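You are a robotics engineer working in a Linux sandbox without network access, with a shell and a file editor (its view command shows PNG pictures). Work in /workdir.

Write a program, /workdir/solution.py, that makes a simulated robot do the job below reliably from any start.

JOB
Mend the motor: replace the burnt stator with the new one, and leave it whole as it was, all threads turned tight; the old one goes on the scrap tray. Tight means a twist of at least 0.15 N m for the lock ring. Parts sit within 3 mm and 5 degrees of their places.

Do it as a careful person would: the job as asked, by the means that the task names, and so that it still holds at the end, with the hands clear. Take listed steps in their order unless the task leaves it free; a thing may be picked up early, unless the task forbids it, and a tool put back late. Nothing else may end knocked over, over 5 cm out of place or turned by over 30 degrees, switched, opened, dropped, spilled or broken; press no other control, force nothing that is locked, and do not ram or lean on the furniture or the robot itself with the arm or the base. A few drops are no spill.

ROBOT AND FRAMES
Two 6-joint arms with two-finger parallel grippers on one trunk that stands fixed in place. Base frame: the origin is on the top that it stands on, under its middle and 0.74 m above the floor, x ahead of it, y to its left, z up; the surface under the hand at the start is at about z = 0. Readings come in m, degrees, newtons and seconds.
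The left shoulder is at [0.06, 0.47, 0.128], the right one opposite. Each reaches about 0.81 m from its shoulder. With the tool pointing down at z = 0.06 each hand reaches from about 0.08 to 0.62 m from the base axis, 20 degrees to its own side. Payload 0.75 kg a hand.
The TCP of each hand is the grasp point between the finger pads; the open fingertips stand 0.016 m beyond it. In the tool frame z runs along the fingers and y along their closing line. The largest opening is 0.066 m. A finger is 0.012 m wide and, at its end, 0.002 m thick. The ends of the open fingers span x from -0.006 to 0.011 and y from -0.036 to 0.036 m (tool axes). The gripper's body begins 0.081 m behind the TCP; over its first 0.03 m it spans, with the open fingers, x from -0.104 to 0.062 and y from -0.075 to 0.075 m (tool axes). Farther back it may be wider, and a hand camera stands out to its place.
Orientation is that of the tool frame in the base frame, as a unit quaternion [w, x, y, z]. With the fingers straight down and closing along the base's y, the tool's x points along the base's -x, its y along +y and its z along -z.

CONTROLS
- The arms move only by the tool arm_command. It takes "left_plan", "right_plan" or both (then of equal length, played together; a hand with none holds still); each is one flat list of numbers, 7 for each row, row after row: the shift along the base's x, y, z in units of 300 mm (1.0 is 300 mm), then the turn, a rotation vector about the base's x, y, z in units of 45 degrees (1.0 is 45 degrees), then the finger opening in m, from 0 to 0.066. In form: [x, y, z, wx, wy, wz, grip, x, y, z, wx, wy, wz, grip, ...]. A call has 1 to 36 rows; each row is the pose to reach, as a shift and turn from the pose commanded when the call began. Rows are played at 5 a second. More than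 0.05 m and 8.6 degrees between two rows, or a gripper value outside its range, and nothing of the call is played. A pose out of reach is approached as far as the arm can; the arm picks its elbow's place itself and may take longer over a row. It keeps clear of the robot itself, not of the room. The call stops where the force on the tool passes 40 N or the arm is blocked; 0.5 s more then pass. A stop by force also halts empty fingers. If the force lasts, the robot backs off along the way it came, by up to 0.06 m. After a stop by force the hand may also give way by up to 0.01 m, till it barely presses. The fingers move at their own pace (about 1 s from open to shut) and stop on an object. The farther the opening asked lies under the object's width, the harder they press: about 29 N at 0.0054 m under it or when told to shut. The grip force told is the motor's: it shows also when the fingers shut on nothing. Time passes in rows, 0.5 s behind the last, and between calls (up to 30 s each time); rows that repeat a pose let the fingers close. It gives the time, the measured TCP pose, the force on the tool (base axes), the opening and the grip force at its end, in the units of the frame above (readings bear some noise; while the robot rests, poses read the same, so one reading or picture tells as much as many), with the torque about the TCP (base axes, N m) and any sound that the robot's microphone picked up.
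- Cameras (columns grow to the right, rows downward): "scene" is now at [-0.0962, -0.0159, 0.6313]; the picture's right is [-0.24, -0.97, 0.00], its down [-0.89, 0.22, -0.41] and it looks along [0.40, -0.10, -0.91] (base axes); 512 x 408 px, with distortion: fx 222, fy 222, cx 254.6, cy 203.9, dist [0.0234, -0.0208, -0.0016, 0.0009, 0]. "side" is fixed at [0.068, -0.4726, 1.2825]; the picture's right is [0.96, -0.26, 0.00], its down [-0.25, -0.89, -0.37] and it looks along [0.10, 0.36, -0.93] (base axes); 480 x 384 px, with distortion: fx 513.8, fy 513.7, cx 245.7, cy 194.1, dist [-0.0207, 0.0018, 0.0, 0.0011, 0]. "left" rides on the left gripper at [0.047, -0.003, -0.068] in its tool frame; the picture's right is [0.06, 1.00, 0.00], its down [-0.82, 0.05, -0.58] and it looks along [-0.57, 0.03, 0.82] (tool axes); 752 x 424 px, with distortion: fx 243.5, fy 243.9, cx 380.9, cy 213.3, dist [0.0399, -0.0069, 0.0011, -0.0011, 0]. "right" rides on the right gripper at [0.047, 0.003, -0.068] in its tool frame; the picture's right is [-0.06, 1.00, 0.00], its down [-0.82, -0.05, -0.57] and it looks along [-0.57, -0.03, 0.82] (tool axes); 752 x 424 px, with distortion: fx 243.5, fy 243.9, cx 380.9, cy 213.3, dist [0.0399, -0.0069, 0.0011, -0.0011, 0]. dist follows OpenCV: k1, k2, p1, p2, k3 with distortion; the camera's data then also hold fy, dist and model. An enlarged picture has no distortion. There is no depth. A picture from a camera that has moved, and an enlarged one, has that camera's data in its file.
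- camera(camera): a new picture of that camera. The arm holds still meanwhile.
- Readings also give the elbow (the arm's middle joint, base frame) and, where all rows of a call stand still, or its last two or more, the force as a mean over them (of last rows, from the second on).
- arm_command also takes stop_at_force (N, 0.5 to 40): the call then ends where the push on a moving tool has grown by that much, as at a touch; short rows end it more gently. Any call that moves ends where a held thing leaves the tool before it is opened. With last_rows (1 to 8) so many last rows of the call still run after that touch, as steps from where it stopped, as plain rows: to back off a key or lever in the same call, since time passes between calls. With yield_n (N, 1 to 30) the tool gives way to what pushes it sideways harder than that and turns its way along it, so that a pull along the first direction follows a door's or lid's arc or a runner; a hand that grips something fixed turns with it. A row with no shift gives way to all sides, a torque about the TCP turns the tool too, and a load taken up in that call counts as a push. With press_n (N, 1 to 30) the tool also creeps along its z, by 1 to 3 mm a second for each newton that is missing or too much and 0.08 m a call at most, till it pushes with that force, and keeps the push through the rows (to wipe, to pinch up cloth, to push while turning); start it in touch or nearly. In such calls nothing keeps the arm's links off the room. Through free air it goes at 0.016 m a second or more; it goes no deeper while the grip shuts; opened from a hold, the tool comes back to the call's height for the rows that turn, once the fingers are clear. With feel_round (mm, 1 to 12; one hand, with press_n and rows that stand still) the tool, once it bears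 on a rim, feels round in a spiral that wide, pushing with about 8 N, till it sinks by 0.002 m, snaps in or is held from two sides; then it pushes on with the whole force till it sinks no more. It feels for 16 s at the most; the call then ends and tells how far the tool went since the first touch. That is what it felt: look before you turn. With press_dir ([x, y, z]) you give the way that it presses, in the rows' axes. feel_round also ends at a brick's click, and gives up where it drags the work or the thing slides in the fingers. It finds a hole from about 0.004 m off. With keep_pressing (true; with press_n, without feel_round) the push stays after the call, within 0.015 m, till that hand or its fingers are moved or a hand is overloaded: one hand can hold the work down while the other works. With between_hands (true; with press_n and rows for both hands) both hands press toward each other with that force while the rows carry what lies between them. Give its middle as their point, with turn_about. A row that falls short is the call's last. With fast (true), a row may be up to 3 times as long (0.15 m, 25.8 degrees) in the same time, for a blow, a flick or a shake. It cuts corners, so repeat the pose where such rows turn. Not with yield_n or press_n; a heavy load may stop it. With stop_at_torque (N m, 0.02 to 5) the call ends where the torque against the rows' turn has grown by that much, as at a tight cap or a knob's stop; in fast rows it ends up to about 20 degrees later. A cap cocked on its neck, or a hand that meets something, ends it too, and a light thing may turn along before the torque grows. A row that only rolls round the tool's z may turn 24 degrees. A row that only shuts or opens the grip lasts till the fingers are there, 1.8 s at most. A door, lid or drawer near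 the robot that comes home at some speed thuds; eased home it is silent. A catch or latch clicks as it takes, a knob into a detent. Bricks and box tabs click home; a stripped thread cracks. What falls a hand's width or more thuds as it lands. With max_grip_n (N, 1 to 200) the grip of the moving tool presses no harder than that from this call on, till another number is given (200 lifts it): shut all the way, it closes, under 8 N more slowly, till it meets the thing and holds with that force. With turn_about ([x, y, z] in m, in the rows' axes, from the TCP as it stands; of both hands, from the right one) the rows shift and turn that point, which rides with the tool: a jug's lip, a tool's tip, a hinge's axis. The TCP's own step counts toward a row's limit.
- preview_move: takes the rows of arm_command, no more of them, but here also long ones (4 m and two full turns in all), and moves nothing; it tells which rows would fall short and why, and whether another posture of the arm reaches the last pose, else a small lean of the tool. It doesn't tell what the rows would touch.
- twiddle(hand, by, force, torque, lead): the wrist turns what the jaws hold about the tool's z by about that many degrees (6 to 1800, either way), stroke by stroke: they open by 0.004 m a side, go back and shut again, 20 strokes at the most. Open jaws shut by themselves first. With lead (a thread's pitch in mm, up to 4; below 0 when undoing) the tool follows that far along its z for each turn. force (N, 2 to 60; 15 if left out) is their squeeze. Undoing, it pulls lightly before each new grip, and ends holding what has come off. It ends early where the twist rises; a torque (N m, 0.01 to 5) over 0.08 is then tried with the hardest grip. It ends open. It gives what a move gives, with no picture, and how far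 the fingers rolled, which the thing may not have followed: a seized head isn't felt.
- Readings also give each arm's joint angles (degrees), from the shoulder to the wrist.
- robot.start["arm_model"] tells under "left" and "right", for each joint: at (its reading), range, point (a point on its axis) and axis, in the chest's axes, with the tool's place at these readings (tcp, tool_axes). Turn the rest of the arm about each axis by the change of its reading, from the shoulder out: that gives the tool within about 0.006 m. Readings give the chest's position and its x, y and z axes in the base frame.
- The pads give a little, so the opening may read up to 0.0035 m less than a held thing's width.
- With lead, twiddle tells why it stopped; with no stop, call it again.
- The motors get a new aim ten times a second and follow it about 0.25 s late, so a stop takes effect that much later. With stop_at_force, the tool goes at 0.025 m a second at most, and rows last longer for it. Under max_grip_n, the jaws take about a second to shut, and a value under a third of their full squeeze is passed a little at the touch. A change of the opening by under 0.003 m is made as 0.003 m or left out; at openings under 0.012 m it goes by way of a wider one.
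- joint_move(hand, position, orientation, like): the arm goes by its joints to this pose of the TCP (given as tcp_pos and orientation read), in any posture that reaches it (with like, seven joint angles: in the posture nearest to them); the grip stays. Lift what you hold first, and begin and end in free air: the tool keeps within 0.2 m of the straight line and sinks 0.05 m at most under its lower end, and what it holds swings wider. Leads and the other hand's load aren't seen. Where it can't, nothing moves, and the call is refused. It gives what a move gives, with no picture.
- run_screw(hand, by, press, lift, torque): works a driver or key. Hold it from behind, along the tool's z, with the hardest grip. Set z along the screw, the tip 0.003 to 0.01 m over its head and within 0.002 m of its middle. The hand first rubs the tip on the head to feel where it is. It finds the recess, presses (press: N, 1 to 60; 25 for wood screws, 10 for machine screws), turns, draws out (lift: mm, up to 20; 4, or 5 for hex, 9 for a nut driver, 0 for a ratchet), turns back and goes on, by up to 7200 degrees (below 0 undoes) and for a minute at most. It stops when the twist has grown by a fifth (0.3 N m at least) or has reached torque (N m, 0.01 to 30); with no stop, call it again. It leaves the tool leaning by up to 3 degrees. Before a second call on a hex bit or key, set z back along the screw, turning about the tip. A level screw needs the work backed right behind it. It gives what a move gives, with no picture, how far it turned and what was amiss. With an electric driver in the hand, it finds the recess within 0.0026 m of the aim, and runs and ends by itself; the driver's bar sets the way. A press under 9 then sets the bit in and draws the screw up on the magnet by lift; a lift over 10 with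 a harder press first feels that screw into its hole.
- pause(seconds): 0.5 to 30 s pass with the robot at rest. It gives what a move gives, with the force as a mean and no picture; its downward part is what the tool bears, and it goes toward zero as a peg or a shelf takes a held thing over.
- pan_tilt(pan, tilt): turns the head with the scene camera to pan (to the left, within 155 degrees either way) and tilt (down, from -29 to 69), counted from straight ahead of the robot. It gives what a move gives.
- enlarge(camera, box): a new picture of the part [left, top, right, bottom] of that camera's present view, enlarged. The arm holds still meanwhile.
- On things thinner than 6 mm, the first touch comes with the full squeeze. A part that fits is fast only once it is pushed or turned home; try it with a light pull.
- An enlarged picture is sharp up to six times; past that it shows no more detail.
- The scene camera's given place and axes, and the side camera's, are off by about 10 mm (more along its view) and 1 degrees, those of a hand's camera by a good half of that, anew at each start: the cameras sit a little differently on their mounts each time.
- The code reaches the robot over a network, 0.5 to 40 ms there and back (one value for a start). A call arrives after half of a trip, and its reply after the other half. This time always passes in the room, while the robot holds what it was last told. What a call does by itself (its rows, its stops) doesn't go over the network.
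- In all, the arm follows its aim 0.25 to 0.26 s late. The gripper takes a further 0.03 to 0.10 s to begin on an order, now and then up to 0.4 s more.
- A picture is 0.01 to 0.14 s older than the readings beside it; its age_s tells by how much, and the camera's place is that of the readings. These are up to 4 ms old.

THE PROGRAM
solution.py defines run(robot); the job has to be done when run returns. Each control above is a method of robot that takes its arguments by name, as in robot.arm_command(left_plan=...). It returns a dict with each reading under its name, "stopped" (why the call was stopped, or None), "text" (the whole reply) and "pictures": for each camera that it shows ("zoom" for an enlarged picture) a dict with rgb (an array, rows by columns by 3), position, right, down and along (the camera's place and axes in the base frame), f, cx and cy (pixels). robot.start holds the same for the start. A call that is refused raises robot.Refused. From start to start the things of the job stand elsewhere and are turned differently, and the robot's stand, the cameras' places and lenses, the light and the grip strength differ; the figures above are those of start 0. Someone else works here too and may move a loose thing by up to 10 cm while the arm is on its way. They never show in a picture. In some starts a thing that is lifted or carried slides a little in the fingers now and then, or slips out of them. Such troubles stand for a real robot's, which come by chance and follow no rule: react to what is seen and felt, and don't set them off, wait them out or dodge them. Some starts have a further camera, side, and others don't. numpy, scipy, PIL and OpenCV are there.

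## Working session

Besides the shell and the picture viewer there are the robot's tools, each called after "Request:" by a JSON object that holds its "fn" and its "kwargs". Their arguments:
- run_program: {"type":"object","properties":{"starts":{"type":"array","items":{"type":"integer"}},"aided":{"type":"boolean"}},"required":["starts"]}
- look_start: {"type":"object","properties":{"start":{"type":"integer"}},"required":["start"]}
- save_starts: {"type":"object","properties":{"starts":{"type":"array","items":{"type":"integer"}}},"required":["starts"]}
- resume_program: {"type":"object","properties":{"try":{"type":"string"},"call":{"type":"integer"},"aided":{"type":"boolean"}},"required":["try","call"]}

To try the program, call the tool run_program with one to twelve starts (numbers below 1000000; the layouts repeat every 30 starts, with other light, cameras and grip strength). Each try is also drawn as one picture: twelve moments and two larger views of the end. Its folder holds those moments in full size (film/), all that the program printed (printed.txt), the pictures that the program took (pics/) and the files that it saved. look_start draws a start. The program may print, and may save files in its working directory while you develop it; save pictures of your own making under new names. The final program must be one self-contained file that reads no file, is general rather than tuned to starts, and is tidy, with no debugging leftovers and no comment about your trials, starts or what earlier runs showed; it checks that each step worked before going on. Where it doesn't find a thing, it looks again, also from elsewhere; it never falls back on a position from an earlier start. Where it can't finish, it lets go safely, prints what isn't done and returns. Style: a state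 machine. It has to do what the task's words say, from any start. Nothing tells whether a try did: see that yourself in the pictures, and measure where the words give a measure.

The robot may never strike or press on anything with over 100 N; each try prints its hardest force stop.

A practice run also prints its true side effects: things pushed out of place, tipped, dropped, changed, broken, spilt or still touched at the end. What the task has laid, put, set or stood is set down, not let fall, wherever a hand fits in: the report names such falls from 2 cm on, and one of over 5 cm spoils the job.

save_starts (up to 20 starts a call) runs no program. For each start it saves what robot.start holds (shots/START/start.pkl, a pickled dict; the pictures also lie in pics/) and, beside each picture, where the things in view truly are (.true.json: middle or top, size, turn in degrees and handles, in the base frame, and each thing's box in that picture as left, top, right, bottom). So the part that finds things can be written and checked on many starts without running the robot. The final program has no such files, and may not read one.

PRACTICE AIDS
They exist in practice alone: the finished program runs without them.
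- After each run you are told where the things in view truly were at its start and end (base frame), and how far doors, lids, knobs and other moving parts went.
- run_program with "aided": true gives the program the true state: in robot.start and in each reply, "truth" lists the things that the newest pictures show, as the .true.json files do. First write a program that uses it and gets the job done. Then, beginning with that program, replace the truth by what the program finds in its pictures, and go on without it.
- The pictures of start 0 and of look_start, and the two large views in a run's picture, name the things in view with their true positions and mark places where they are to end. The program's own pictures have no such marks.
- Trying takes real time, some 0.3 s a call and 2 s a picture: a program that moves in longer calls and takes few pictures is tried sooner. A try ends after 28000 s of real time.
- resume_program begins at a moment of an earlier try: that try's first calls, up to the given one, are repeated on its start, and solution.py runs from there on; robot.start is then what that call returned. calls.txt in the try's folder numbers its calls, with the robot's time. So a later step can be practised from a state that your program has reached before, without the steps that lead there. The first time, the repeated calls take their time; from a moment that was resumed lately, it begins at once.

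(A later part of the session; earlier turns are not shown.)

```bash
cd /workdir && cat src/g_things.py src/h_room.py src/i_sight.py
```

```text
# ---------------------------------------------------------------- the things, each in its own frame with z up

TUBE_TOP = 0.0873
SLANT, ACROSS = 25, 60      # degrees between hand and part from which a grasp is a makeshift, and one of a lying part
CORNERS = 0.0723 * np.array([(1, 1), (-1, 1), (-1, -1), (1, -1)])


def cuboid(half, low, high):
    return np.array([(x, y, z) for x in (-half, half) for y in (-half, half) for z in (low, high)])


def square(eye, half, low, high, colour):
    """The silhouette of a flat square box."""
    edges = Edges()
    for k in range(4):
        out, across = toward(90 * k), 0.87 * half * toward(90 * k + 90)
        side_shows = eye @ out > half + 0.1 * eye[2] * (low > 0)
        middle = half * out + EZ * (low if side_shows else high)
        edges += line(middle - across, middle + across, EZ if side_shows else -out, colour, 20)
    return edges


class Thing:
    """Something to be found in pictures and kept clear of."""

    name = ""
    period = 0              # degrees of turn after which its edges look the same; 0 if it is round
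    mark = ("", 0.0, 0.0)   # colour, radius and height of the patch that it is searched by
    vivid = 0.06            # by how much that patch stands out, at the least
    sure = 0.6              # the share of agreeing edges that ends a search of the table without a second round
    detail = ()             # points round what is worth enlarging
    solids = ()             # what hides other things from a camera
    wires = ()              # lines of points, each with its radius, that do so too
    bulk = ()               # upright cylinders (x, y, radius, low, high) that the hands keep clear of

    def __init__(self):
        self.pose = None

    @property
    def place(self):
        return self.pose[:3, 3]

    @property
    def yaw(self):
        return 0.0 if self.pose is None else heading(self.pose[:3, 0])

    def stances(self):
        """Poses about its origin to fit it from: as it is believed to stand, at each turn that looks different."""
        stance = np.eye(4) if self.pose is None else frame(self.pose[:3, :3])
        return [turn(EZ, yaw) @ stance for yaw in np.arange(-self.period / 2, self.period / 2 + 1, 9)[:10]]

    def edges(self, eye):
        raise NotImplementedError

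    def model(self, eye):
        edges = self.edges(eye)
        return edges[~behind(eye, edges.points, self.solids)]


class Stand(Thing):
    name, period, mark, detail = "thrust stand", 90, ("blue", 0.086, 0.01), cuboid(0.11, 0, 0.06)
    solids = [(0, 0, 0.0235, 0.052, 0.054), (0, 0, 0.015, 0.055, 0.059), (0, 0, 0.0055, 0.059, 0.085)]
    wires = [([(x, y, 0.017), (x, y, 0.021)], 0.009) for x, y in CORNERS]
    bulk = [(0, 0, 0.092, 0, 0.016), (0, 0, 0.065, 0, 0.05), (0, 0, 0.025, 0, 0.06), (0, 0, 0.007, 0, TUBE_TOP),
            *[(x, y, 0.02, 0, 0.025) for x, y in CORNERS]]

    def edges(self, eye):
        edges = square(eye, 0.086, 0.0035, 0.0115, "blue")
        for corner in CORNERS:
            edges += outline(eye, 0.008, 0.013, 0.0242, "yellow", 24, corner)
        edges += outline(eye, 0.0248, 0.051, 0.055, "-blue", 48)
        return edges + circle(0.0029, 0.0863, "dark", 16)


class ScrapTray(Thing):
    name, period, mark, detail = "scrap tray", 90, ("red", 0.06, 0.014), cuboid(0.09, 0, 0.03)
    vivid, floor = 0.5, 0.004
    solids = [((x, y, 0), (x + dx, y + dy, 0.027))
              for x, y, dx, dy in ((-0.059, -0.059, 0.118, 0.003), (-0.059, 0.056, 0.118, 0.003),
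                                   (-0.059, -0.059, 0.003, 0.118), (0.056, -0.059, 0.003, 0.118))]
    bulk = [(0, 0, 0.055, 0, floor)] + [(*(0.058 * toward(side) + along * toward(side + 90))[:2], 0.007, 0, 0.028)
                                        for side in range(0, 360, 90) for along in np.arange(-0.058, 0.05, 0.0145)]

    def edges(self, eye):
        return square(eye, 0.06, 0.0, 0.028, "red")


class SparesTray(Thing):
    name, floor = "spares tray", 0.004
    bulk = [(0, 0, 0.055, 0, floor)] + [(*0.063 * toward(way)[:2], 0.013, 0, 0.013) for way in range(0, 360, 20)]


class Leaflet(Thing):
    """A stiff sheet that leans back from its origin, the middle of its foot."""

    name, half_width, length, up = "leaflet", 0.21, 0.297, np.array([0.454, 0.0, 0.891])
    bulk = [(depth, y, 0.02, 0, min(0.27, 0.02 + 2 * depth))
            for y in np.linspace(-0.21, 0.21, 17) for depth in np.arange(0.005, 0.19, 0.02)]

    @classmethod
    def border(cls, beyond):
        """Points on a line that runs at some distance round the sheet."""
        half, shares = (cls.half_width + beyond) * EY, np.linspace(0, 1, 20)[:, None]
        foot, top = -beyond * (EX if beyond > 0 else cls.up), (cls.length + beyond) * cls.up
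        corners = [foot - half, foot + half, top + half, top - half]
        return np.concatenate([a + shares * (b - a) for a, b in zip(corners, np.roll(corners, 1, 0))])


class Grasp(typing.NamedTuple):
    """A way to take a part: the hand's yaw and tilt to it, the fingertips' height on it, and its width there."""

    side: float
    tilt: float
    height: float
    width: float

    def tool(self, pose):
        """The tool's pose for a part that stands or lies at a pose."""
        past_axis = shift(0, 0, 0.005 * (abs(self.tilt) > ACROSS))
        return pose @ hand_pose(self.height * EZ, self.side, self.tilt) @ past_axis


class Part(Thing):
    """A part of the motor. Its origin is the middle of its underside."""

    seat = 0.0              # height of its origin on the stand
    entry = TUBE_TOP        # the height from which down the stand guides it
    lift = 0.045            # how far it has to be raised from its seat to be taken away
    push = 6.0              # the most force that it needs to go home (N)
    snaps = False           # whether it is heard going home
    grip, width = 0.0, 0.0  # height of the fingertips on it, and its width there
    sides = range(0, 360, 15)       # the hand's yaws from which it is taken
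    tilts = (0, 10, 15, 20)
    belly, repose = 0.0, 90         # when it lies on its side: the height at which it is taken, and its axis' lean
    lying_tilts, stoop = (85, 75, 65), 35   # the hand's angles to its axis then, and the hand's lean to stand it up
    proof = 0.6             # the share of its edges that has to agree with a pose that it may have fallen into
    sure = 0.77
    repeat = 15             # degrees of turn after which it fits the stand as before
    pattern = None          # colour, radii and height of the pattern that tells its turn

    def __init__(self):
        super().__init__()
        self.home_yaw, self.missed = 0.0, []    # its turn on the stand; tool poses at which taking it has failed

    @property
    def top(self):
        return max(solid[4] for solid in self.bulk)

    @property
    def lies(self):
        return lean(self.pose) > 50

    def grasp(self, side, tilt=0):
        height = self.belly if abs(tilt) > ACROSS else self.grip + 0.003 * (abs(tilt) > SLANT)
        return Grasp(side, tilt, height, self.width)

    def grasps(self):
        """The grasps that are fit to work with."""
        return [self.grasp(side, tilt) for tilt in self.tilts for side in self.sides]

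    def lying_grasps(self):
        return [self.grasp(side, sign * tilt) for tilt in self.lying_tilts for side, sign in ((270, 1), (90, -1))]

    def makeshifts(self):
        """The grasps that serve only to fetch it from an awkward place, or to stand it up."""
        if self.lies:
            return self.lying_grasps()
        return [self.grasp(side, tilt) for tilt in (28, -28, 35, -35) for side in range(0, 360, 30)]

    def hold(self, side, tilt):
        """Its pose in the tool's frame when it is taken so; if it lay, once it is stood up."""
        return inv(self.grasp(side, np.clip(tilt, -self.stoop, self.stoop)).tool(np.eye(4)))

    def tumbles(self):
        """Poses to fit it from after a fall, about the point under its colour patch."""
        _, radius, height = self.mark
        return [turn(EZ, self.yaw)] + [shift(0, 0, radius) @ turn(EZ, yaw) @ turn(EX, tip) @ shift(0, 0, -height)
                                       for tip, step in ((35, 45), (self.repose, 20)) for yaw in range(0, 360, step)]


class Guard(Part):
    name, period, mark = "wire guard", 90, ("yellow", 0.012, 0.137)
    seat, entry, lift, push, snaps = 0.012, 0.0242, 0.125, 33.0, True
    grip, width, sides, repeat = 0.128, 0.024, (45, 135, 225, 315), 90
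    detail = np.concatenate([cuboid(0.012, 0.125, 0.146), *[cuboid(0.01, -0.02, 0.03) + (x, y, 0) for x, y in CORNERS]])
    solids = [(0, 0, 0.016, 0.12, 0.124), (0, 0, 0.011, 0.126, 0.144)]
    hoops = ((0.1021, 0.0769), (0.1021, 0.0989), (0.07, 0.121), (0.04, 0.121))
    wires = ([([radius * toward(way) + z * EZ for way in range(0, 361, 15)], 0.0013) for radius, z in hoops]
             + [([radius * toward(way) + z * EZ for radius, z in ((0, 0.121), (0.08, 0.121), (0.102, 0.099))], 0.0013)
                for way in range(0, 360, 45)]
             + [([(x, y, 0), (x, y, 0.077)], 0.0025) for x, y in CORNERS] + [([0.131 * EZ, 0.139 * EZ], 0.013)])
    bulk = [(0, 0, 0.104, 0.075, 0.123), (0, 0, 0.016, 0.119, 0.146), *[(x, y, 0.003, 0, 0.1) for x, y in CORNERS]]

    def tumbles(self):
        knob = shift(0, 0, self.mark[2])
        return [knob @ turn(toward(way), tip) @ turn(EZ, yaw) @ inv(knob)
                for tip in (8, 18) for way in range(0, 360, 45) for yaw in range(0, self.period, 10)]

    def edges(self, eye):
        edges = outline(eye, 0.012, 0.1248, 0.1453, "yellow", 48, bevel=0.001)
        for radius, z in self.hoops:
            edges += wire(circle(radius, z, "wire", 48), 0.0013)
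        for k in range(8):
            out, across = toward(45 * k), toward(45 * k + 90)
            edges += wire(line(0.02 * out + 0.121 * EZ, 0.08 * out + 0.121 * EZ, across, "wire", 10), 0.0013)
            if k % 2:
                edges += wire(line(0.1022 * out + 0.006 * EZ, 0.1022 * out + 0.07 * EZ, across, "wire", 20), 0.0025)
        return edges


class Rotor(Part):
    name, mark, detail = "rotor", ("teal", 0.0188, 0.018), cuboid(0.025, -0.005, 0.055)
    seat, entry, push, snaps = 0.06, 0.0797, 33.0, True
    grip, width, sides, tilts, repeat = 0.0445, 0.018, (90, 270), (0, -8, 8), 180
    belly, repose, lying_tilts, stoop = 0.051, 111, (73,), 55
    pattern = ("orange", np.linspace(0.025, 0.08, 12), 0.039)
    solids = [(0, 0, 0.0175, 0.001, 0.028), (0, 0, 0.008, 0.03, 0.052),
              ((-0.087, -0.009, 0.036), (0.087, 0.009, 0.042))]
    bulk = [(0, 0, 0.019, 0, 0.044), (0, 0, 0.01, 0, 0.054),
            *[(x, 0, 0.011, 0.034, 0.044) for x in np.arange(-0.08, 0.081, 0.016)]]

    def makeshifts(self):
        by_bell = [Grasp(side + roll, sign * tilt, 0.014, 0.0376)
                   for side, sign in ((270, 1), (90, -1)) for roll in (0, -20, 20) for tilt in (72, 85, 98, 111)]
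        return super().makeshifts() + (by_bell if self.lies else [])

    def edges(self, eye):
        shoulder = 0.0302 if np.hypot(*eye[:2]) > 1.5 * eye[2] else 0.0292
        return (outline(eye, 0.0188, 0.0, shoulder, "teal", 64, bevel=0.001)
                + outline(eye, 0.009, 0.043, 0.0534, "any", 32, bevel=0.001))


class Ring(Part):
    name, mark, detail = "lock ring", ("yellow", 0.012, 0.006), cuboid(0.02, -0.005, 0.015)
    seat, lift, push = 0.0772, 0.03, 4.0
    grip, width, tilts, belly, proof = 0.0025, 0.024, (0,), 0.0044, 0.74
    thread_start, pitch = 0.0801, 0.001
    solids = [(0, 0, 0.0108, 0.0005, 0.008)]
    bulk = [(0, 0, 0.012, 0, 0.009)]

    def edges(self, eye):
        return outline(eye, 0.0119, 0.0, 0.0088, "yellow", 56) + circle(0.0061, 0.0088, "any", 24)


class NewStator(Part):
    name, mark, detail = "new stator", ("coil", 0.0153, 0.01), cuboid(0.024, -0.005, 0.02)
    seat = 0.0622
    grip, width, repeat, belly, sure = 0.005, 0.0305, 30, 0.0075, 0.65
    pattern = ("copper", np.linspace(0.0105, 0.0125, 4), 0.0142)
    solids = [(0, 0, 0.0135, 0.002, 0.0125)]
    bulk = [(0, 0, 0.016, 0, 0.015)]

    def edges(self, eye):
        face = 0.015 * (eye[2] > 0.0075)
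        return (outline(eye, 0.0153, 0.0017, 0.0133, "green", 72)
                + circle(0.00835, face, "green", 36) + circle(0.0063, face, "any", 24))


class OldStator(NewStator):
    name, mark, pattern, proof, sure = "burnt stator", ("dark", 0.0153, 0.008), None, 0.8, 0.8

    def edges(self, eye):
        return outline(eye, 0.0153, 0.0017, 0.0133, "dark", 72)


# ---------------------------------------------------------------- finding things in pictures

def hidden_by(poses, stencil):
    """A test of which points lie in the stencil, or behind some things at their poses; all in a camera's frame."""
    for thing, T in poses.items():
        for points, radius in thing.wires:
            stencil.stroke(apply(T, points), radius)

    def hidden(points):
        flat = points.reshape(-1, 3)
        out = stencil(flat)
        for thing, T in poses.items():
            out |= behind(inv(T)[:3, 3], apply(inv(T), flat), thing.solids)
        return out.reshape(points.shape[:-1])

    return hidden


def sweep(view, camera, thing, centre, span, covered=None):
    """Places on the level of centre, within span of it, where a picture shows the thing's colour patch; best first."""
    colour, radius, height = thing.mark
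    image = np.maximum(view.map(colour), np.median(view.map(colour)))
    step = np.clip(radius / 3, 0.004, 0.012)
    grid = np.stack(np.meshgrid(*[np.arange(-s, s + 1e-6, step) for s in span], [height], indexing="ij"), -1)[:, :, 0]
    means = []
    for spots in (circle(0.45 * radius, 0, "", 7) + circle(0.8 * radius, 0, "", 13), circle(1.65 * radius, 0, "", 16)):
        points = apply(inv(camera), (centre + grid)[:, :, None] + spots.points)
        pixels = view.project(points)
        valid = view.inside(pixels) & (points[..., 2] > 0.02) & (True if covered is None else ~covered(points))
        means.append(((view.sample(image, pixels) * valid).sum(2) / np.maximum(valid.sum(2), 1), valid.mean(2)))
    score = (means[0][0] - means[1][0]) * np.minimum(1, 2 * np.minimum(means[0][1], means[1][1])) ** 2
    peaks = (score == ndimage.maximum_filter(score, int(2 * radius / step) + 1)) & (score > thing.vivid)
    return (centre + grid[peaks] - height * EZ)[np.argsort(-score[peaks])]


def align(views, camera, thing, place, stances, slack, covered=None):
    """The best fit of a thing that is near a place in about one of some stances."""
    distance = np.linalg.norm(place - camera[:3, 3])
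    reach = 1000 * np.clip(0.3 * thing.mark[1], 0.005, 0.009) / distance
    tries = []
    for stance in stances:
        guess = inv(camera) @ shift(*place) @ stance
        for scale in (0.94, 1.0, 1.06):
            scaled = shift(*((scale - 1) * apply(guess, thing.mark[2] * EZ))) @ guess
            pose, score = best_shift(views[-1], thing.model, scaled, 0.7 * thing.mark[1] / distance, covered)
< truncated lines 313-524 >
...."""
        spots = [(self.scrap.place, 0.01)] + [(part.place, part.grip) for part in self.parts
                                              if part not in without and not self.on_stand(part)]
        return np.array([solid for (x, y, _), height in spots
                         for solid in ((x, y, 0.045, 0, 0.3), (x, y, 0.105, height + 0.09, 0.3))])

    def parking(self, arm, part, hold, stance=np.eye(4)):
        """The strain of putting by a part that is held so at the roomiest place on the table, and its pose then."""
        solids, kept, hand = self.obstacles(part), self.reserved(part), hand_bulk(part.width + SPARE)
        footprint = max(np.hypot(x, y) + radius for x, y, radius, low, _ in part.bulk if low == 0)
        side, slanted, choices = yaw_of(stance @ inv(hold)), lean(DOWN @ hold) > SLANT, []
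        regrasps = part.lying_grasps() if lean(stance) > 50 else [part.grasp(other) for other in part.sides]
        least, widest = (-0.008, 150) if slanted else (0.002, 90)

        def leeway(tool):
            reach = min(arm.reach(tool), arm.reach(raised(tool, 0.05)))
            return min(clearance(placed(hand, tool), near), reach + 0.015)

        for way in -np.sign(arm.chain.shoulder[1]) * np.arange(-24, 76, 3):
            for radius in np.arange(0.24, 0.52, 0.02):
                place = arm.chain.shoulder * (1, 1, 0) + radius * toward(way)
                near = nearby(solids, place, 0.2)
                edge = cv2.pointPolygonTest(self.table[:, :2].astype(np.float32), place[:2].tolist(), True) - footprint
                if min(edge, clearance(placed(part.bulk[:1], shift(*place)), near)) < 0:
                    continue
                rolls = []
                for roll in range(-widest, widest + 1, 30):
                    pose = shift(*place) @ turn(EZ, way + roll - side) @ stance
                    room = min(edge, clearance(placed(part.bulk, pose), np.concatenate([near, kept])),
                               leeway(pose @ inv(hold)))
                    if room > least and slanted:
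                        room = min(room, max(leeway(other.tool(pose)) for other in regrasps))
                    if room > least:
                        rolls.append((2 * np.exp(-room / 0.015) + 0.0005 * abs(roll)
                                      + sum(np.linalg.norm(place - other) < 0.07 for other in self.shunned)
                                      + 0.2 * np.linalg.norm(place - self.stand.place), pose))
                choices += sorted(rolls, key=lambda choice: choice[0])[:1]
        distinct, start = [], raised(part.pose, 0.02) @ inv(hold)
        for cost, pose in sorted(choices, key=lambda choice: choice[0]):
            if len(distinct) < 8 and all(np.linalg.norm((pose - other)[:3, 3]) > 0.05 for _, other in distinct):
                distinct.append((cost + self.way(arm, start, raised(pose, MARGIN) @ inv(hold), part, hold)[0], pose))
        return best(distinct + [(np.inf, None)])

    def way(self, arm, start, goal, part, hold):
        """The strain and the poses of a way for the hand, and a part that it may hold, over and round everything.

        A way that begins or ends close to the tall leaflet only has to lead away from it, not over it.
        """
        foot, hand = arm.chain.shoulder * (1, 1, 0), hand_bulk(part.width if part else OPEN)
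        solids = np.concatenate([self.obstacles(part, self.leaflet, robot=False), self.bases, TABLE])
        sheet = self.obstacles(*self.things(self.leaflet), robot=False)

        def moving(T):
            return np.concatenate([placed(hand, T)] + ([placed(part.bulk, T @ hold)] if part else []))

        berths = [(clearance(moving(T), sheet) - 0.003, T[:3, 3]) for T in (start, goal)]
        shares = np.linspace(0, 1, len(arm.line(start, goal, 0.02)) + 1)
        ends = [T[:3, 3] - foot for T in (start, goal)]
        (first, way0), (last, way1) = ((np.hypot(*end[:2]), heading(end)) for end in ends)
        routes = [((0, 1), (first, last), (way0, way1))]
        if len(shares) > 8:
            routes += [((0, 0.25, 0.75, 1), (first, radius, radius, last),
                        (way0, way0 + cut * (way1 - way0), way1 - cut * (way1 - way0), way1))
                       for radius in np.arange(0.25, 0.47, 0.03) for cut in (0, 0.25)]
        plans, straight = [], arm.between(start, goal, shares)
        for knots, radii, ways in routes:
            track = zip(straight, np.interp(shares, knots, radii), np.interp(shares, knots, ways))
            poses = [frame(T[:3, :3], foot + radius * toward(way) + T[2, 3] * EZ) for T, radius, way in track]
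            heights, crowding = [], 0.0
            for T in poses:
                movers, place = moving(T), T[:3, 3]
                berth = min(MARGIN, *(gap + 0.15 * np.hypot(*(place - end)[:2]) for gap, end in berths))
                heights.append(place[2] + max(rise(movers, nearby(solids, place, 0.22)),
                                              rise(movers, nearby(sheet, place, 0.22), berth)))
                crowding = max(crowding, 0.02 - clearance(movers, self.walls()))
            heights = ndimage.maximum_filter1d(heights, 3)
            heights = np.minimum(np.maximum.accumulate(heights), np.maximum.accumulate(heights[::-1])[::-1])
            poses = [raised(T, height - T[2, 3]) for T, height in zip(poses, heights)]
            short = max(0.0, 0.005 - min(arm.reach(T) for T in poses))
            detour = np.abs(np.diff(radii)).sum()
            plans.append((heights.max() + heights.mean() + 0.2 * detour + 30 * (short + crowding), poses))
        return best(plans)


# ---------------------------------------------------------------- keeping the room up to date from pictures

GOOD = 0.55     # the share of a model's edges that has to agree with a picture
CLEAR = 0.7     # the share from which no other pose is tried
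SURE = 0.77     # the share from which no other place is tried


class Lost(Trouble):
    def __init__(self, thing, how="isn't seen where it was expected"):
        super().__init__(f"the {thing.name} {how}")
        self.thing = thing


class Sight:
    def __init__(self, room):
        self.room = room

    def hidden(self, eye, thing, pose=None):
        """What hides a thing from an eye. With the pose in which it sees the stand, all that is on that goes along."""
        room = self.room
        poses = {other: inv(eye.camera()) @ other.pose for other in room.things(thing) if other.solids}
        if pose is not None:
            poses |= {part: pose @ inv(room.stand.pose) @ part.pose for part in filter(room.on_stand, room.parts)}
        return hidden_by(poses, eye.cover())

    def note(self, eye, views, thing, fit):
        """Takes a fit as a thing's pose."""
        room, pose = self.room, eye.camera() @ fit.pose
        if lean(pose) < 5 or thing not in room.parts:
            pose = upright(pose)
        elif lean(pose) > 50:
            pose = levelled(pose)
        pose[2, 3] *= thing in room.parts
        if thing is room.stand:
            room.move_stand(pose)
        thing.pose = pose
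        if thing in room.parts:
            if room.on_stand(thing):
                room.centre(thing)
            self.note_turn(eye, views, thing)

    def note_turn(self, eye, views, part):
        """Takes a part's turn from its pattern, as the sharpest picture that holds all of it shows it."""
        if part.pattern and not part.lies:
            T, hidden = inv(eye.camera()) @ part.pose, self.hidden(eye, part)
            rim = apply(T, circle(part.pattern[1][-1], part.pattern[2], "").points)
            view = views[-1] if views[-1].inside(views[-1].project(rim)).mean() > 0.8 else views[0]
            part.pose = part.pose @ turn(EZ, pattern_turn(view, part, T, hidden) or 0)

    def search(self, eye, view, thing, centre, span, tries=4, least=GOOD):
        """Looks for a thing within span of a place, first where nothing else is known. Gives its fit, or None."""
        camera, hidden = eye.camera(), self.hidden(eye, thing)
        places = sweep(view, camera, thing, centre, span, hidden)[:25]
        taken = behind(camera[:3, 3], places + thing.mark[2] * EZ, self.room.obstacles(thing, robot=False))
        slack = [0.02, 0.02, 0.01 if isinstance(eye, Arm) or thing.period else 0.003, 1.5, 1.5, 10]
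        found = []
        for place in places[np.argsort(taken, kind="stable")][:tries]:
            views = eye.closer(view, apply(inv(camera), place + thing.detail))
            fit = align(views, camera, thing, place, thing.stances(), slack, hidden)
            if fit.share() < CLEAR and thing in self.room.parts and isinstance(eye, Arm):
                fallen = align(views, camera, thing, place, thing.tumbles(), [0.02, 0.02, 0.02, 15, 15, 15], hidden)
                fit = fallen if fallen.share() > max(fit.share() + 0.1, thing.proof) else fit
            if fit.share() > least and fit.shown > (0.45 if thing in self.room.parts else 0.3):
                found.append((-fit.share(), views, fit))
                if fit.share() > SURE:
                    break
        if not found:
            return None
        _, views, fit = best(found)
        self.note(eye, views, thing, fit)
        return fit

    def locate(self, arm, part, views=None, least=GOOD):
        """Measures the pose of a part that is about where it is believed to be. Tells whether it is there."""
        camera, hidden = arm.camera(), self.hidden(arm, part)
        guess, slack = inv(camera) @ part.pose, [0.01, 0.01, 0.005, 1, 1, 5]
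        views = views or arm.closer(arm.look(), apply(guess, part.detail))
        fit = refine(views, part.model, guess, slack, [20, 12, 8, 5, 4], hidden)
        if fit.share() < CLEAR:
            fit = max(fit, align(views, camera, part, part.place, part.stances(), slack, hidden), key=Fit.share)
        there = fit.share() > least and fit.shown > 0.45 and np.linalg.norm((fit.pose - guess)[:3, 3]) < 0.03
        if there:
            self.note(arm, views, part, fit)
        return there

    def seated(self, arm, part, views, least=GOOD):
        """Tells whether a part is on the stand, and measures its pose there."""
        there = self.tube_covered(arm, views[-1]) if part is self.room.old else self.locate(arm, part, views, least)
        return there and self.room.on_stand(part)

    def tube_covered(self, arm, view):
        """Whether something dark hides the middle of the stand's bright tube, as the burnt stator does."""
        T = inv(arm.camera()) @ self.room.stand.pose
        front = 0.0055 * unit(inv(T)[:3, 3] * (1, 1, 0))
        pixels = view.project(apply(T, front + np.array([0.069, 0.07, 0.071, 0.081, 0.082, 0.083])[:, None] * EZ))
        middle, top = -view.sample(view.map("dark"), pixels).reshape(2, 3).mean(1)
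        return middle < 0.79 * top

    def fingers(self, arm):
        """Fits the fingers in the hand's camera, which tells how that sits on the hand."""
        views = arm.closer(arm.look(), apply(arm.tool_in_camera, finger_edges(arm.opening).points))
        return find_fingers(views, arm.tool_in_camera, arm.opening)

    def stand(self, arm, detail=None):
        """Measures the hand's pose against the stand, and the held part's in the hand. Gives the pictures."""
        stand, view = self.room.stand, arm.look()
        if arm.held:
            self.hold(arm, [view])
        guess, slack = inv(arm.camera()) @ stand.pose, [0.005] * 3 + [1.0] * 3
        fit = refine([view], stand.model, guess, slack, [30, 20, 12, 8, 5], self.hidden(arm, stand))
        if fit.share() < CLEAR or not arm.anchored:
            other = self.stand_near(arm, view, guess)
            fit = other if other.share() > fit.share() + 0.1 * arm.anchored else fit
        if fit.share() < GOOD:
            raise Lost(stand)
        views = [view] if detail is None else arm.closer(view, apply(fit.pose @ inv(stand.pose), detail))
        fit = refine(views, stand.model, fit.pose, slack, [8, 5, 4], self.hidden(arm, stand, fit.pose))
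        if arm.held and not self.hold(arm, views):
            raise Trouble(f"the {arm.held.name} isn't made out in the fingers")
        if arm.anchored and np.linalg.norm((fit.pose - guess)[:3, 3]) > 0.015:
            if fit.share() < CLEAR:
                raise Lost(stand)
            self.note(arm, views, stand, fit)
        arm.anchor(stand.pose @ inv(fit.pose) @ arm.tool_in_camera)
        return views

    def stand_near(self, arm, view, guess):
        """The best fit of the stand within some centimetres and degrees of a guess."""
        stand, place, tries, fits = self.room.stand, guess[:3, 3], [], []
        for roll, scale in itertools.product((-5, 0, 5), (0.92, 1, 1.08)):
            pose = shift(*scale * place) @ turn(unit(place), roll) @ frame(guess[:3, :3])
            tries.append(best_shift(view, stand.model, pose, 0.2, self.hidden(arm, stand, pose)))
        for pose, _ in sorted(tries, key=lambda t: -t[1])[:3]:
            for reaches in ([40, 25], [25, 15], [15, 8, 5]):
                hidden = self.hidden(arm, stand, pose)
                fit = refine([view], stand.model, pose, [0.03] * 3 + [5] * 3, reaches, hidden, guess)
                pose = fit.pose
            fits.append(fit)
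        return max(fits, key=Fit.share)

    def hold(self, arm, views=None):
        """Measures how the held part sits in the fingers. Tells whether it was made out."""
        part, guess, cover = arm.held, arm.tool_in_camera @ arm.hold, arm.cover()
        views = views or arm.closer(arm.look(), apply(guess, part.detail))
        fit = max((refine(views, part.model, guess, [0.002] * 3 + [2] * 3, reaches, cover)
                   for reaches in ([8, 5, 4], [20, 12, 8, 5, 4])), key=Fit.share)
        if fit.share() < SURE:
            other = self.slipped(arm, views, guess, cover)
            fit = other if other.share() > fit.share() + 0.03 else fit
        if fit.share() > GOOD:
            arm.hold = inv(arm.tool_in_camera) @ fit.pose
            arm.carry()
        return fit.share() > GOOD

    def slipped(self, arm, views, guess, cover):
        """The best fit of a held part that may have slid along its axis and swung between the fingers."""
        part, hinge = arm.held, arm.tool_in_camera[:3, 1]

        def body(eye):
            edges = part.model(eye)
            return edges[edges.colour != "wire"]

        def fit_from(pose, model):
            start = best_shift(views[0], model, pose, 0.08, cover)[0]
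            return refine(views, model, start, [0.005] * 3 + [3, 3, 8], [30, 20, 12, 8, 5, 4], cover, pose)

        slid = max((fit_from(guess @ shift(0, 0, slide * MM), body) for slide in range(-15, 16, 5)), key=Fit.share)
        gripped = frame(guess[:3, :3]) @ shift(0, 0, -part.grip)
        return max((fit_from(shift(*apply(pose, part.grip * EZ)) @ turn(hinge, swing) @ gripped, part.model)
                    for pose in (guess, slid.pose) for swing in (0, -4, 4, -8, 8, -13, 13, -20, 20)), key=Fit.share)
```

```bash
cd /workdir && sed -n 300,370p src/g_things.py; sed -n 1,160p src/h_room.py
```

```text
    return (centre + grid[peaks] - height * EZ)[np.argsort(-score[peaks])]


def align(views, camera, thing, place, stances, slack, covered=None):
    """The best fit of a thing that is near a place in about one of some stances."""
    distance = np.linalg.norm(place - camera[:3, 3])
    reach = 1000 * np.clip(0.3 * thing.mark[1], 0.005, 0.009) / distance
    tries = []
    for stance in stances:
        guess = inv(camera) @ shift(*place) @ stance
        for scale in (0.94, 1.0, 1.06):
            scaled = shift(*((scale - 1) * apply(guess, thing.mark[2] * EZ))) @ guess
            pose, score = best_shift(views[-1], thing.model, scaled, 0.7 * thing.mark[1] / distance, covered)
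            rough = refine(views[-1:], thing.model, pose, slack, [reach, reach / 2], covered, guess)
            tries.append((rough.share() + score, rough.pose, guess))
    return max((refine(views, thing.model, pose, slack, [reach, reach / 2, reach / 4, 4], covered, guess)
                for _, pose, guess in sorted(tries, key=lambda t: -t[0])[:3]), key=Fit.share)


def pattern_turn(view, part, T, covered=None):
    """By how many degrees a part's pattern is turned from its x axis; None if it can't be made out."""
    (colour, radii, height), period = part.pattern, part.repeat
    points = apply(T, [circle(radius, height, "", 360).points for radius in radii])
    pixels = view.project(points)
    valid = view.inside(pixels) & (True if covered is None else ~covered(points))
    values = view.sample(view.map(colour), pixels) * valid
    folded = values.reshape(-1, period).sum(0) / np.maximum(valid.reshape(-1, period).sum(0), len(radii) / 2)
    if folded.max() - folded.min() < 0.04:
        return None
    weight = np.maximum(folded - (0.65 * folded.max() + 0.35 * folded.min()), 0)
    return np.angle((weight * np.exp(2j * np.pi * (np.arange(period) + 0.5) / period)).sum()) * period / (2 * np.pi)


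def survey_maps(view, camera, known):
    """Which pixels show marks or edges, not plain surface, and which show the known solids."""
    colours = cv2.GaussianBlur(view.rgb, (0, 0), 1.0)
    contrast = cv2.morphologyEx(colours, cv2.MORPH_GRADIENT, np.ones((3, 3), np.uint8)).max(2)
    busy = (contrast / (colours.mean(2) + 25) > 0.075).astype(np.float32)
    masked = np.zeros_like(busy)
    for x, y, radius, low, high in known:
        rims = np.concatenate([circle(radius + 0.02, z, "", 16, (x, y)).points for z in (low, high + 0.005)])
        cv2.fillConvexPoly(masked, cv2.convexHull(view.project(apply(inv(camera), rims)).astype(np.int32)), 1)
    return busy * (1 - masked), masked


def table_outline(view, camera, known):
    """Where the plain table ends, along rays that fan out from under the camera."""
    ways = np.array([toward(way) for way in range(-80, 81)])
    points = camera[:3, 3] * (1, 1, 0) + ways[:, None] * np.arange(0.25, 0.95, 0.004)[:, None]
    met = view.sample(survey_maps(view, camera, known)[0], view.project(apply(inv(camera), points))) > 0.5
    met[:, -1] = True
    return points[np.arange(len(ways)), ndimage.median_filter(met.argmax(1), 5)]


def find_leaflet(view, camera, known):
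    """The pose at which the leaflet's sheet best covers a printed area with plain surroundings, or None."""
    busy, masked = survey_maps(view, camera, known)
    printed = cv2.morphologyEx(busy, cv2.MORPH_CLOSE, cv2.getStructuringElement(cv2.MORPH_ELLIPSE, (21, 21)))
    printed = cv2.GaussianBlur(cv2.morphologyEx(printed, cv2.MORPH_OPEN, np.ones((7, 7), np.uint8)), (0, 0), 2)
    places = np.stack(np.meshgrid(np.arange(0.25, 0.65, 0.01), np.arange(-0.3, 0.3, 0.01), [0]), -1).reshape(-1, 1, 3)
    found = (0.0, None)
    for yaw in range(-24, 25, 3):
        means = []
        for beyond in (-0.02, 0.02):
            pixels = view.project(apply(inv(camera), places + apply(turn(EZ, yaw), Leaflet.border(beyond))))
            shows = (1 - view.sample(masked, pixels)) * view.inside(pixels)
            means.append((view.sample(printed, pixels) * shows).sum(1) / (shows.sum(1) + 3))
        score = means[0] - means[1]
        if score.max() > found[0]:
            found = (score.max(), shift(*places[score.argmax(), 0]) @ turn(EZ, yaw))
    return found[1]


# ---------------------------------------------------------------- room to move

# Solids are upright cylinders, given as rows (x, y, radius, low, high).
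MARGIN = 0.03
SPARE = 0.014       # by how much the fingers open wider than a part
TRUNK = np.array([(0.0, 0.0, 0.055, 0.0, 0.02), (0.0, 0.0, 0.04, 0.0, 0.7)])
TABLE = np.array([(0.0, 0.0, 2.0, -0.1, 0.0)])


def placed(bulk, T):
    solids = np.array(bulk, float)
    foot = apply(T, solids[:, [0, 1, 3]])
    return np.c_[foot[:, :2], solids[:, 2], foot[:, 2], foot[:, 2] + solids[:, 4] - solids[:, 3]]


def hand_bulk(opening):
    """The fingers, the body, the camera and the wrist, in the tool's frame."""
    fingers = [(x, side * (opening / 2 + 0.001 + min(0.45 * back, 0.025)), TIP[2] - back)
               for back in (0, 0.012, 0.025, 0.04, 0.06, 0.08) for side in (-1, 1)
               for x in (0.006 + 0.19 * back, -0.001 - 0.36 * back)]
    body = [(x, y, -0.081) for x in np.linspace(-0.104, 0.062, 7) for y in np.linspace(-0.075, 0.075, 7)]
    camera = [(x, y, -0.055) for x in (0.03, 0.07) for y in (-0.022, 0.022)]
    wrist = [(x, y, z) for x in (-0.04, 0.04) for y in (-0.04, 0.04) for z in (-0.14, -0.2)]
    return np.array([(x, y, 0.002, z, z + 0.05) for x, y, z in fingers + body + camera + wrist])


def gaps(movers, solids):
    """For each mover and solid: the gap sideways, and how far the mover is above and below the solid."""
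    a, b = movers[:, None], solids[None]
    return (np.hypot(a[..., 0] - b[..., 0], a[..., 1] - b[..., 1]) - a[..., 2] - b[..., 2],
            a[..., 3] - b[..., 4], b[..., 3] - a[..., 4])


def clearance(movers, solids):
    return float(np.max(gaps(movers, solids), 0).min(initial=1.0))


def rise(movers, solids, berth=MARGIN):
    """By how much movers have to be raised to pass over the solids that they don't give a berth."""
    beside, above, _ = gaps(movers, solids)
    return float(np.where(beside < berth, MARGIN - above, 0).max(initial=0.0))


def nearby(solids, place, distance):
    return solids[np.hypot(*(solids[:, :2] - place[:2]).T) - solids[:, 2] < distance]


def upright(T):
    return shift(*T[:3, 3]) @ turn(EZ, heading(T[:3, 0]))


def levelled(T):
    """The pose of a lying part, rolled about its axis till its x axis is level."""
    across = unit(np.cross(EZ, T[:3, 2]))
    return frame(np.column_stack([across, np.cross(T[:3, 2], across), T[:3, 2]]), T[:3, 3])


def alike(a, b):
    """Whether two poses of the tool put the fingers in about the same places."""
    return (np.linalg.norm(apply(a, TIP) - apply(b, TIP)) < 0.012
            and abs(a[:3, 1] @ b[:3, 1]) > 0.94 and a[:3, 2] @ b[:3, 2] > 0.96)


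class Room:
    """Where things are believed to be, and the choices of grasps, places and ways that follow from it."""

    def __init__(self, shoulders):
        self.stand, self.scrap, self.spares, self.leaflet = Stand(), ScrapTray(), SparesTray(), Leaflet()
        self.guard, self.rotor, self.ring, self.old, self.new = Guard(), Rotor(), Ring(), OldStator(), NewStator()
        self.parts = [self.guard, self.rotor, self.ring, self.old, self.new]
        self.bases = np.array([(x, y, 0.1, 0, 0.17) for x, y, _ in shoulders])
        self.table = np.zeros((0, 3))       # the outline of the free table
        self.shunned = []                   # places where putting something by has failed

    def things(self, *without):
        return [thing for thing in [self.stand, self.scrap, self.spares, self.leaflet, *self.parts]
                if thing.pose is not None and thing not in without]

    def walls(self):
        """What is too high to pass over: the robot's trunk, and the wall right behind the leaflet."""
        back = 0.6 if self.leaflet.pose is None else self.leaflet.place[0] + 0.2
        return np.vstack([TRUNK, (back + 10, 0, 10, 0, 2)])

    def groups(self, *without, robot=True):
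        return [placed(thing.bulk, thing.pose) for thing in self.things(*without)] + [self.walls(), self.bases] * robot

    def obstacles(self, *without, robot=True):
        return np.concatenate([np.zeros((0, 5))] + self.groups(*without, robot=robot))

    def seat(self, part, turns=0):
        return self.stand.pose @ shift(0, 0, part.seat) @ turn(EZ, part.home_yaw + turns * part.repeat)

    def on_stand(self, part):
        if part.pose is None:
            return False
        off = part.place - self.stand.place
        return np.hypot(*off[:2]) < 0.006 and part.seat - 0.008 < off[2] < part.entry - 0.002

    def centre(self, part):
        """Notes that a part is on the stand's axis, where it can't be lower than its seat."""
        part.pose[:3, 3] = (*self.stand.place[:2], max(part.place[2], part.seat))

    def move_stand(self, pose):
        """Notes a new pose of the stand, and of all that is on it."""
        for part in list(filter(self.on_stand, self.parts)):
            part.pose = pose @ inv(self.stand.pose) @ part.pose
        self.stand.pose = pose

    def strain(self, arm, part, tool, groups, width=0.0):
        """How awkward it is to work on a part with the tool at a pose: little reach, little room, much roll."""
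        hand = placed(hand_bulk(max(width, part.width) + SPARE), tool)
        reach = min(arm.reach(tool), arm.reach(raised(tool, part.lift)))
        room = [clearance(hand, nearby(solids, tool[:3, 3], 0.2)) for solids in groups]
        return (np.exp(-np.maximum([reach] + room, -0.1) / 0.01).sum() + 0.03 * (arm.roll(tool) / 90) ** 2
                + np.interp(lean(tool @ DOWN), (0, 38, 180), (0, 0.038, 20)))

    def best_seat(self, arm, part, hold):
        """The strain of the best turn at which to mount a part that is held so, and the part's pose then."""
        groups = self.groups(self.stand, *self.parts)
        seats = [self.seat(part, turns) for turns in range(360 // part.repeat)]
        return best((self.strain(arm, part, seat @ inv(hold), groups) + 0.02 * (turns > 0), seat)
                    for turns, seat in enumerate(seats))

    def best_drop(self, arm, part, hold):
        """The strain of the best turn at which to lay a part that is held so on the scrap tray, and its pose then."""
        groups = self.groups(part)
        poses = [shift(*self.scrap.place + self.scrap.floor * EZ) @ turn(EZ, yaw) for yaw in range(0, 360, 15)]
        return best((self.strain(arm, part, pose @ inv(hold), groups), pose) for pose in poses)

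    def best_grasp(self, arm, part, then=None):
        """The strain of the best grasp for a part where it is, and that grasp; then: what is to be done with it."""
        groups = self.groups(part)
        if self.on_stand(part):
            groups = self.groups(self.stand, *filter(self.on_stand, self.parts))
        later = {way: then(arm, part, part.hold(way.side, way.tilt))[0] if then else 0.0 for way in part.grasps()}
        if not self.on_stand(part):
            detours = {way: min(later.values()) + (4 if way.width > part.width else 1) for way in part.makeshifts()}
            later = detours if part.lies else detours | later
        return best((self.strain(arm, part, way.tool(part.pose), groups, way.width) + cost
                     + 5 * any(alike(way.tool(part.pose), tool) for tool in part.missed), way)
                    for way, cost in later.items())

    def best_arm(self, arms, part, then=None):
        """The arm that takes a part with more ease and then does something with it, or else puts it by."""
        def strain(arm):
            cost, way = self.best_grasp(arm, part, then)
            return cost if then else cost + self.parking(arm, part, part.hold(way.side, way.tilt))[0]

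        return min(arms, key=strain)

    def reserved(self, *without):
        """The room that a hand will need over the trays and over the parts that are put by."""
        spots = [(self.scrap.place, 0.01)] + [(part.place, part.grip) for part in self.parts
                                              if part not in without and not self.on_stand(part)]
        return np.array([solid for (x, y, _), height in spots
                         for solid in ((x, y, 0.045, 0, 0.3), (x, y, 0.105, height + 0.09, 0.3))])

    def parking(self, arm, part, hold, stance=np.eye(4)):
```

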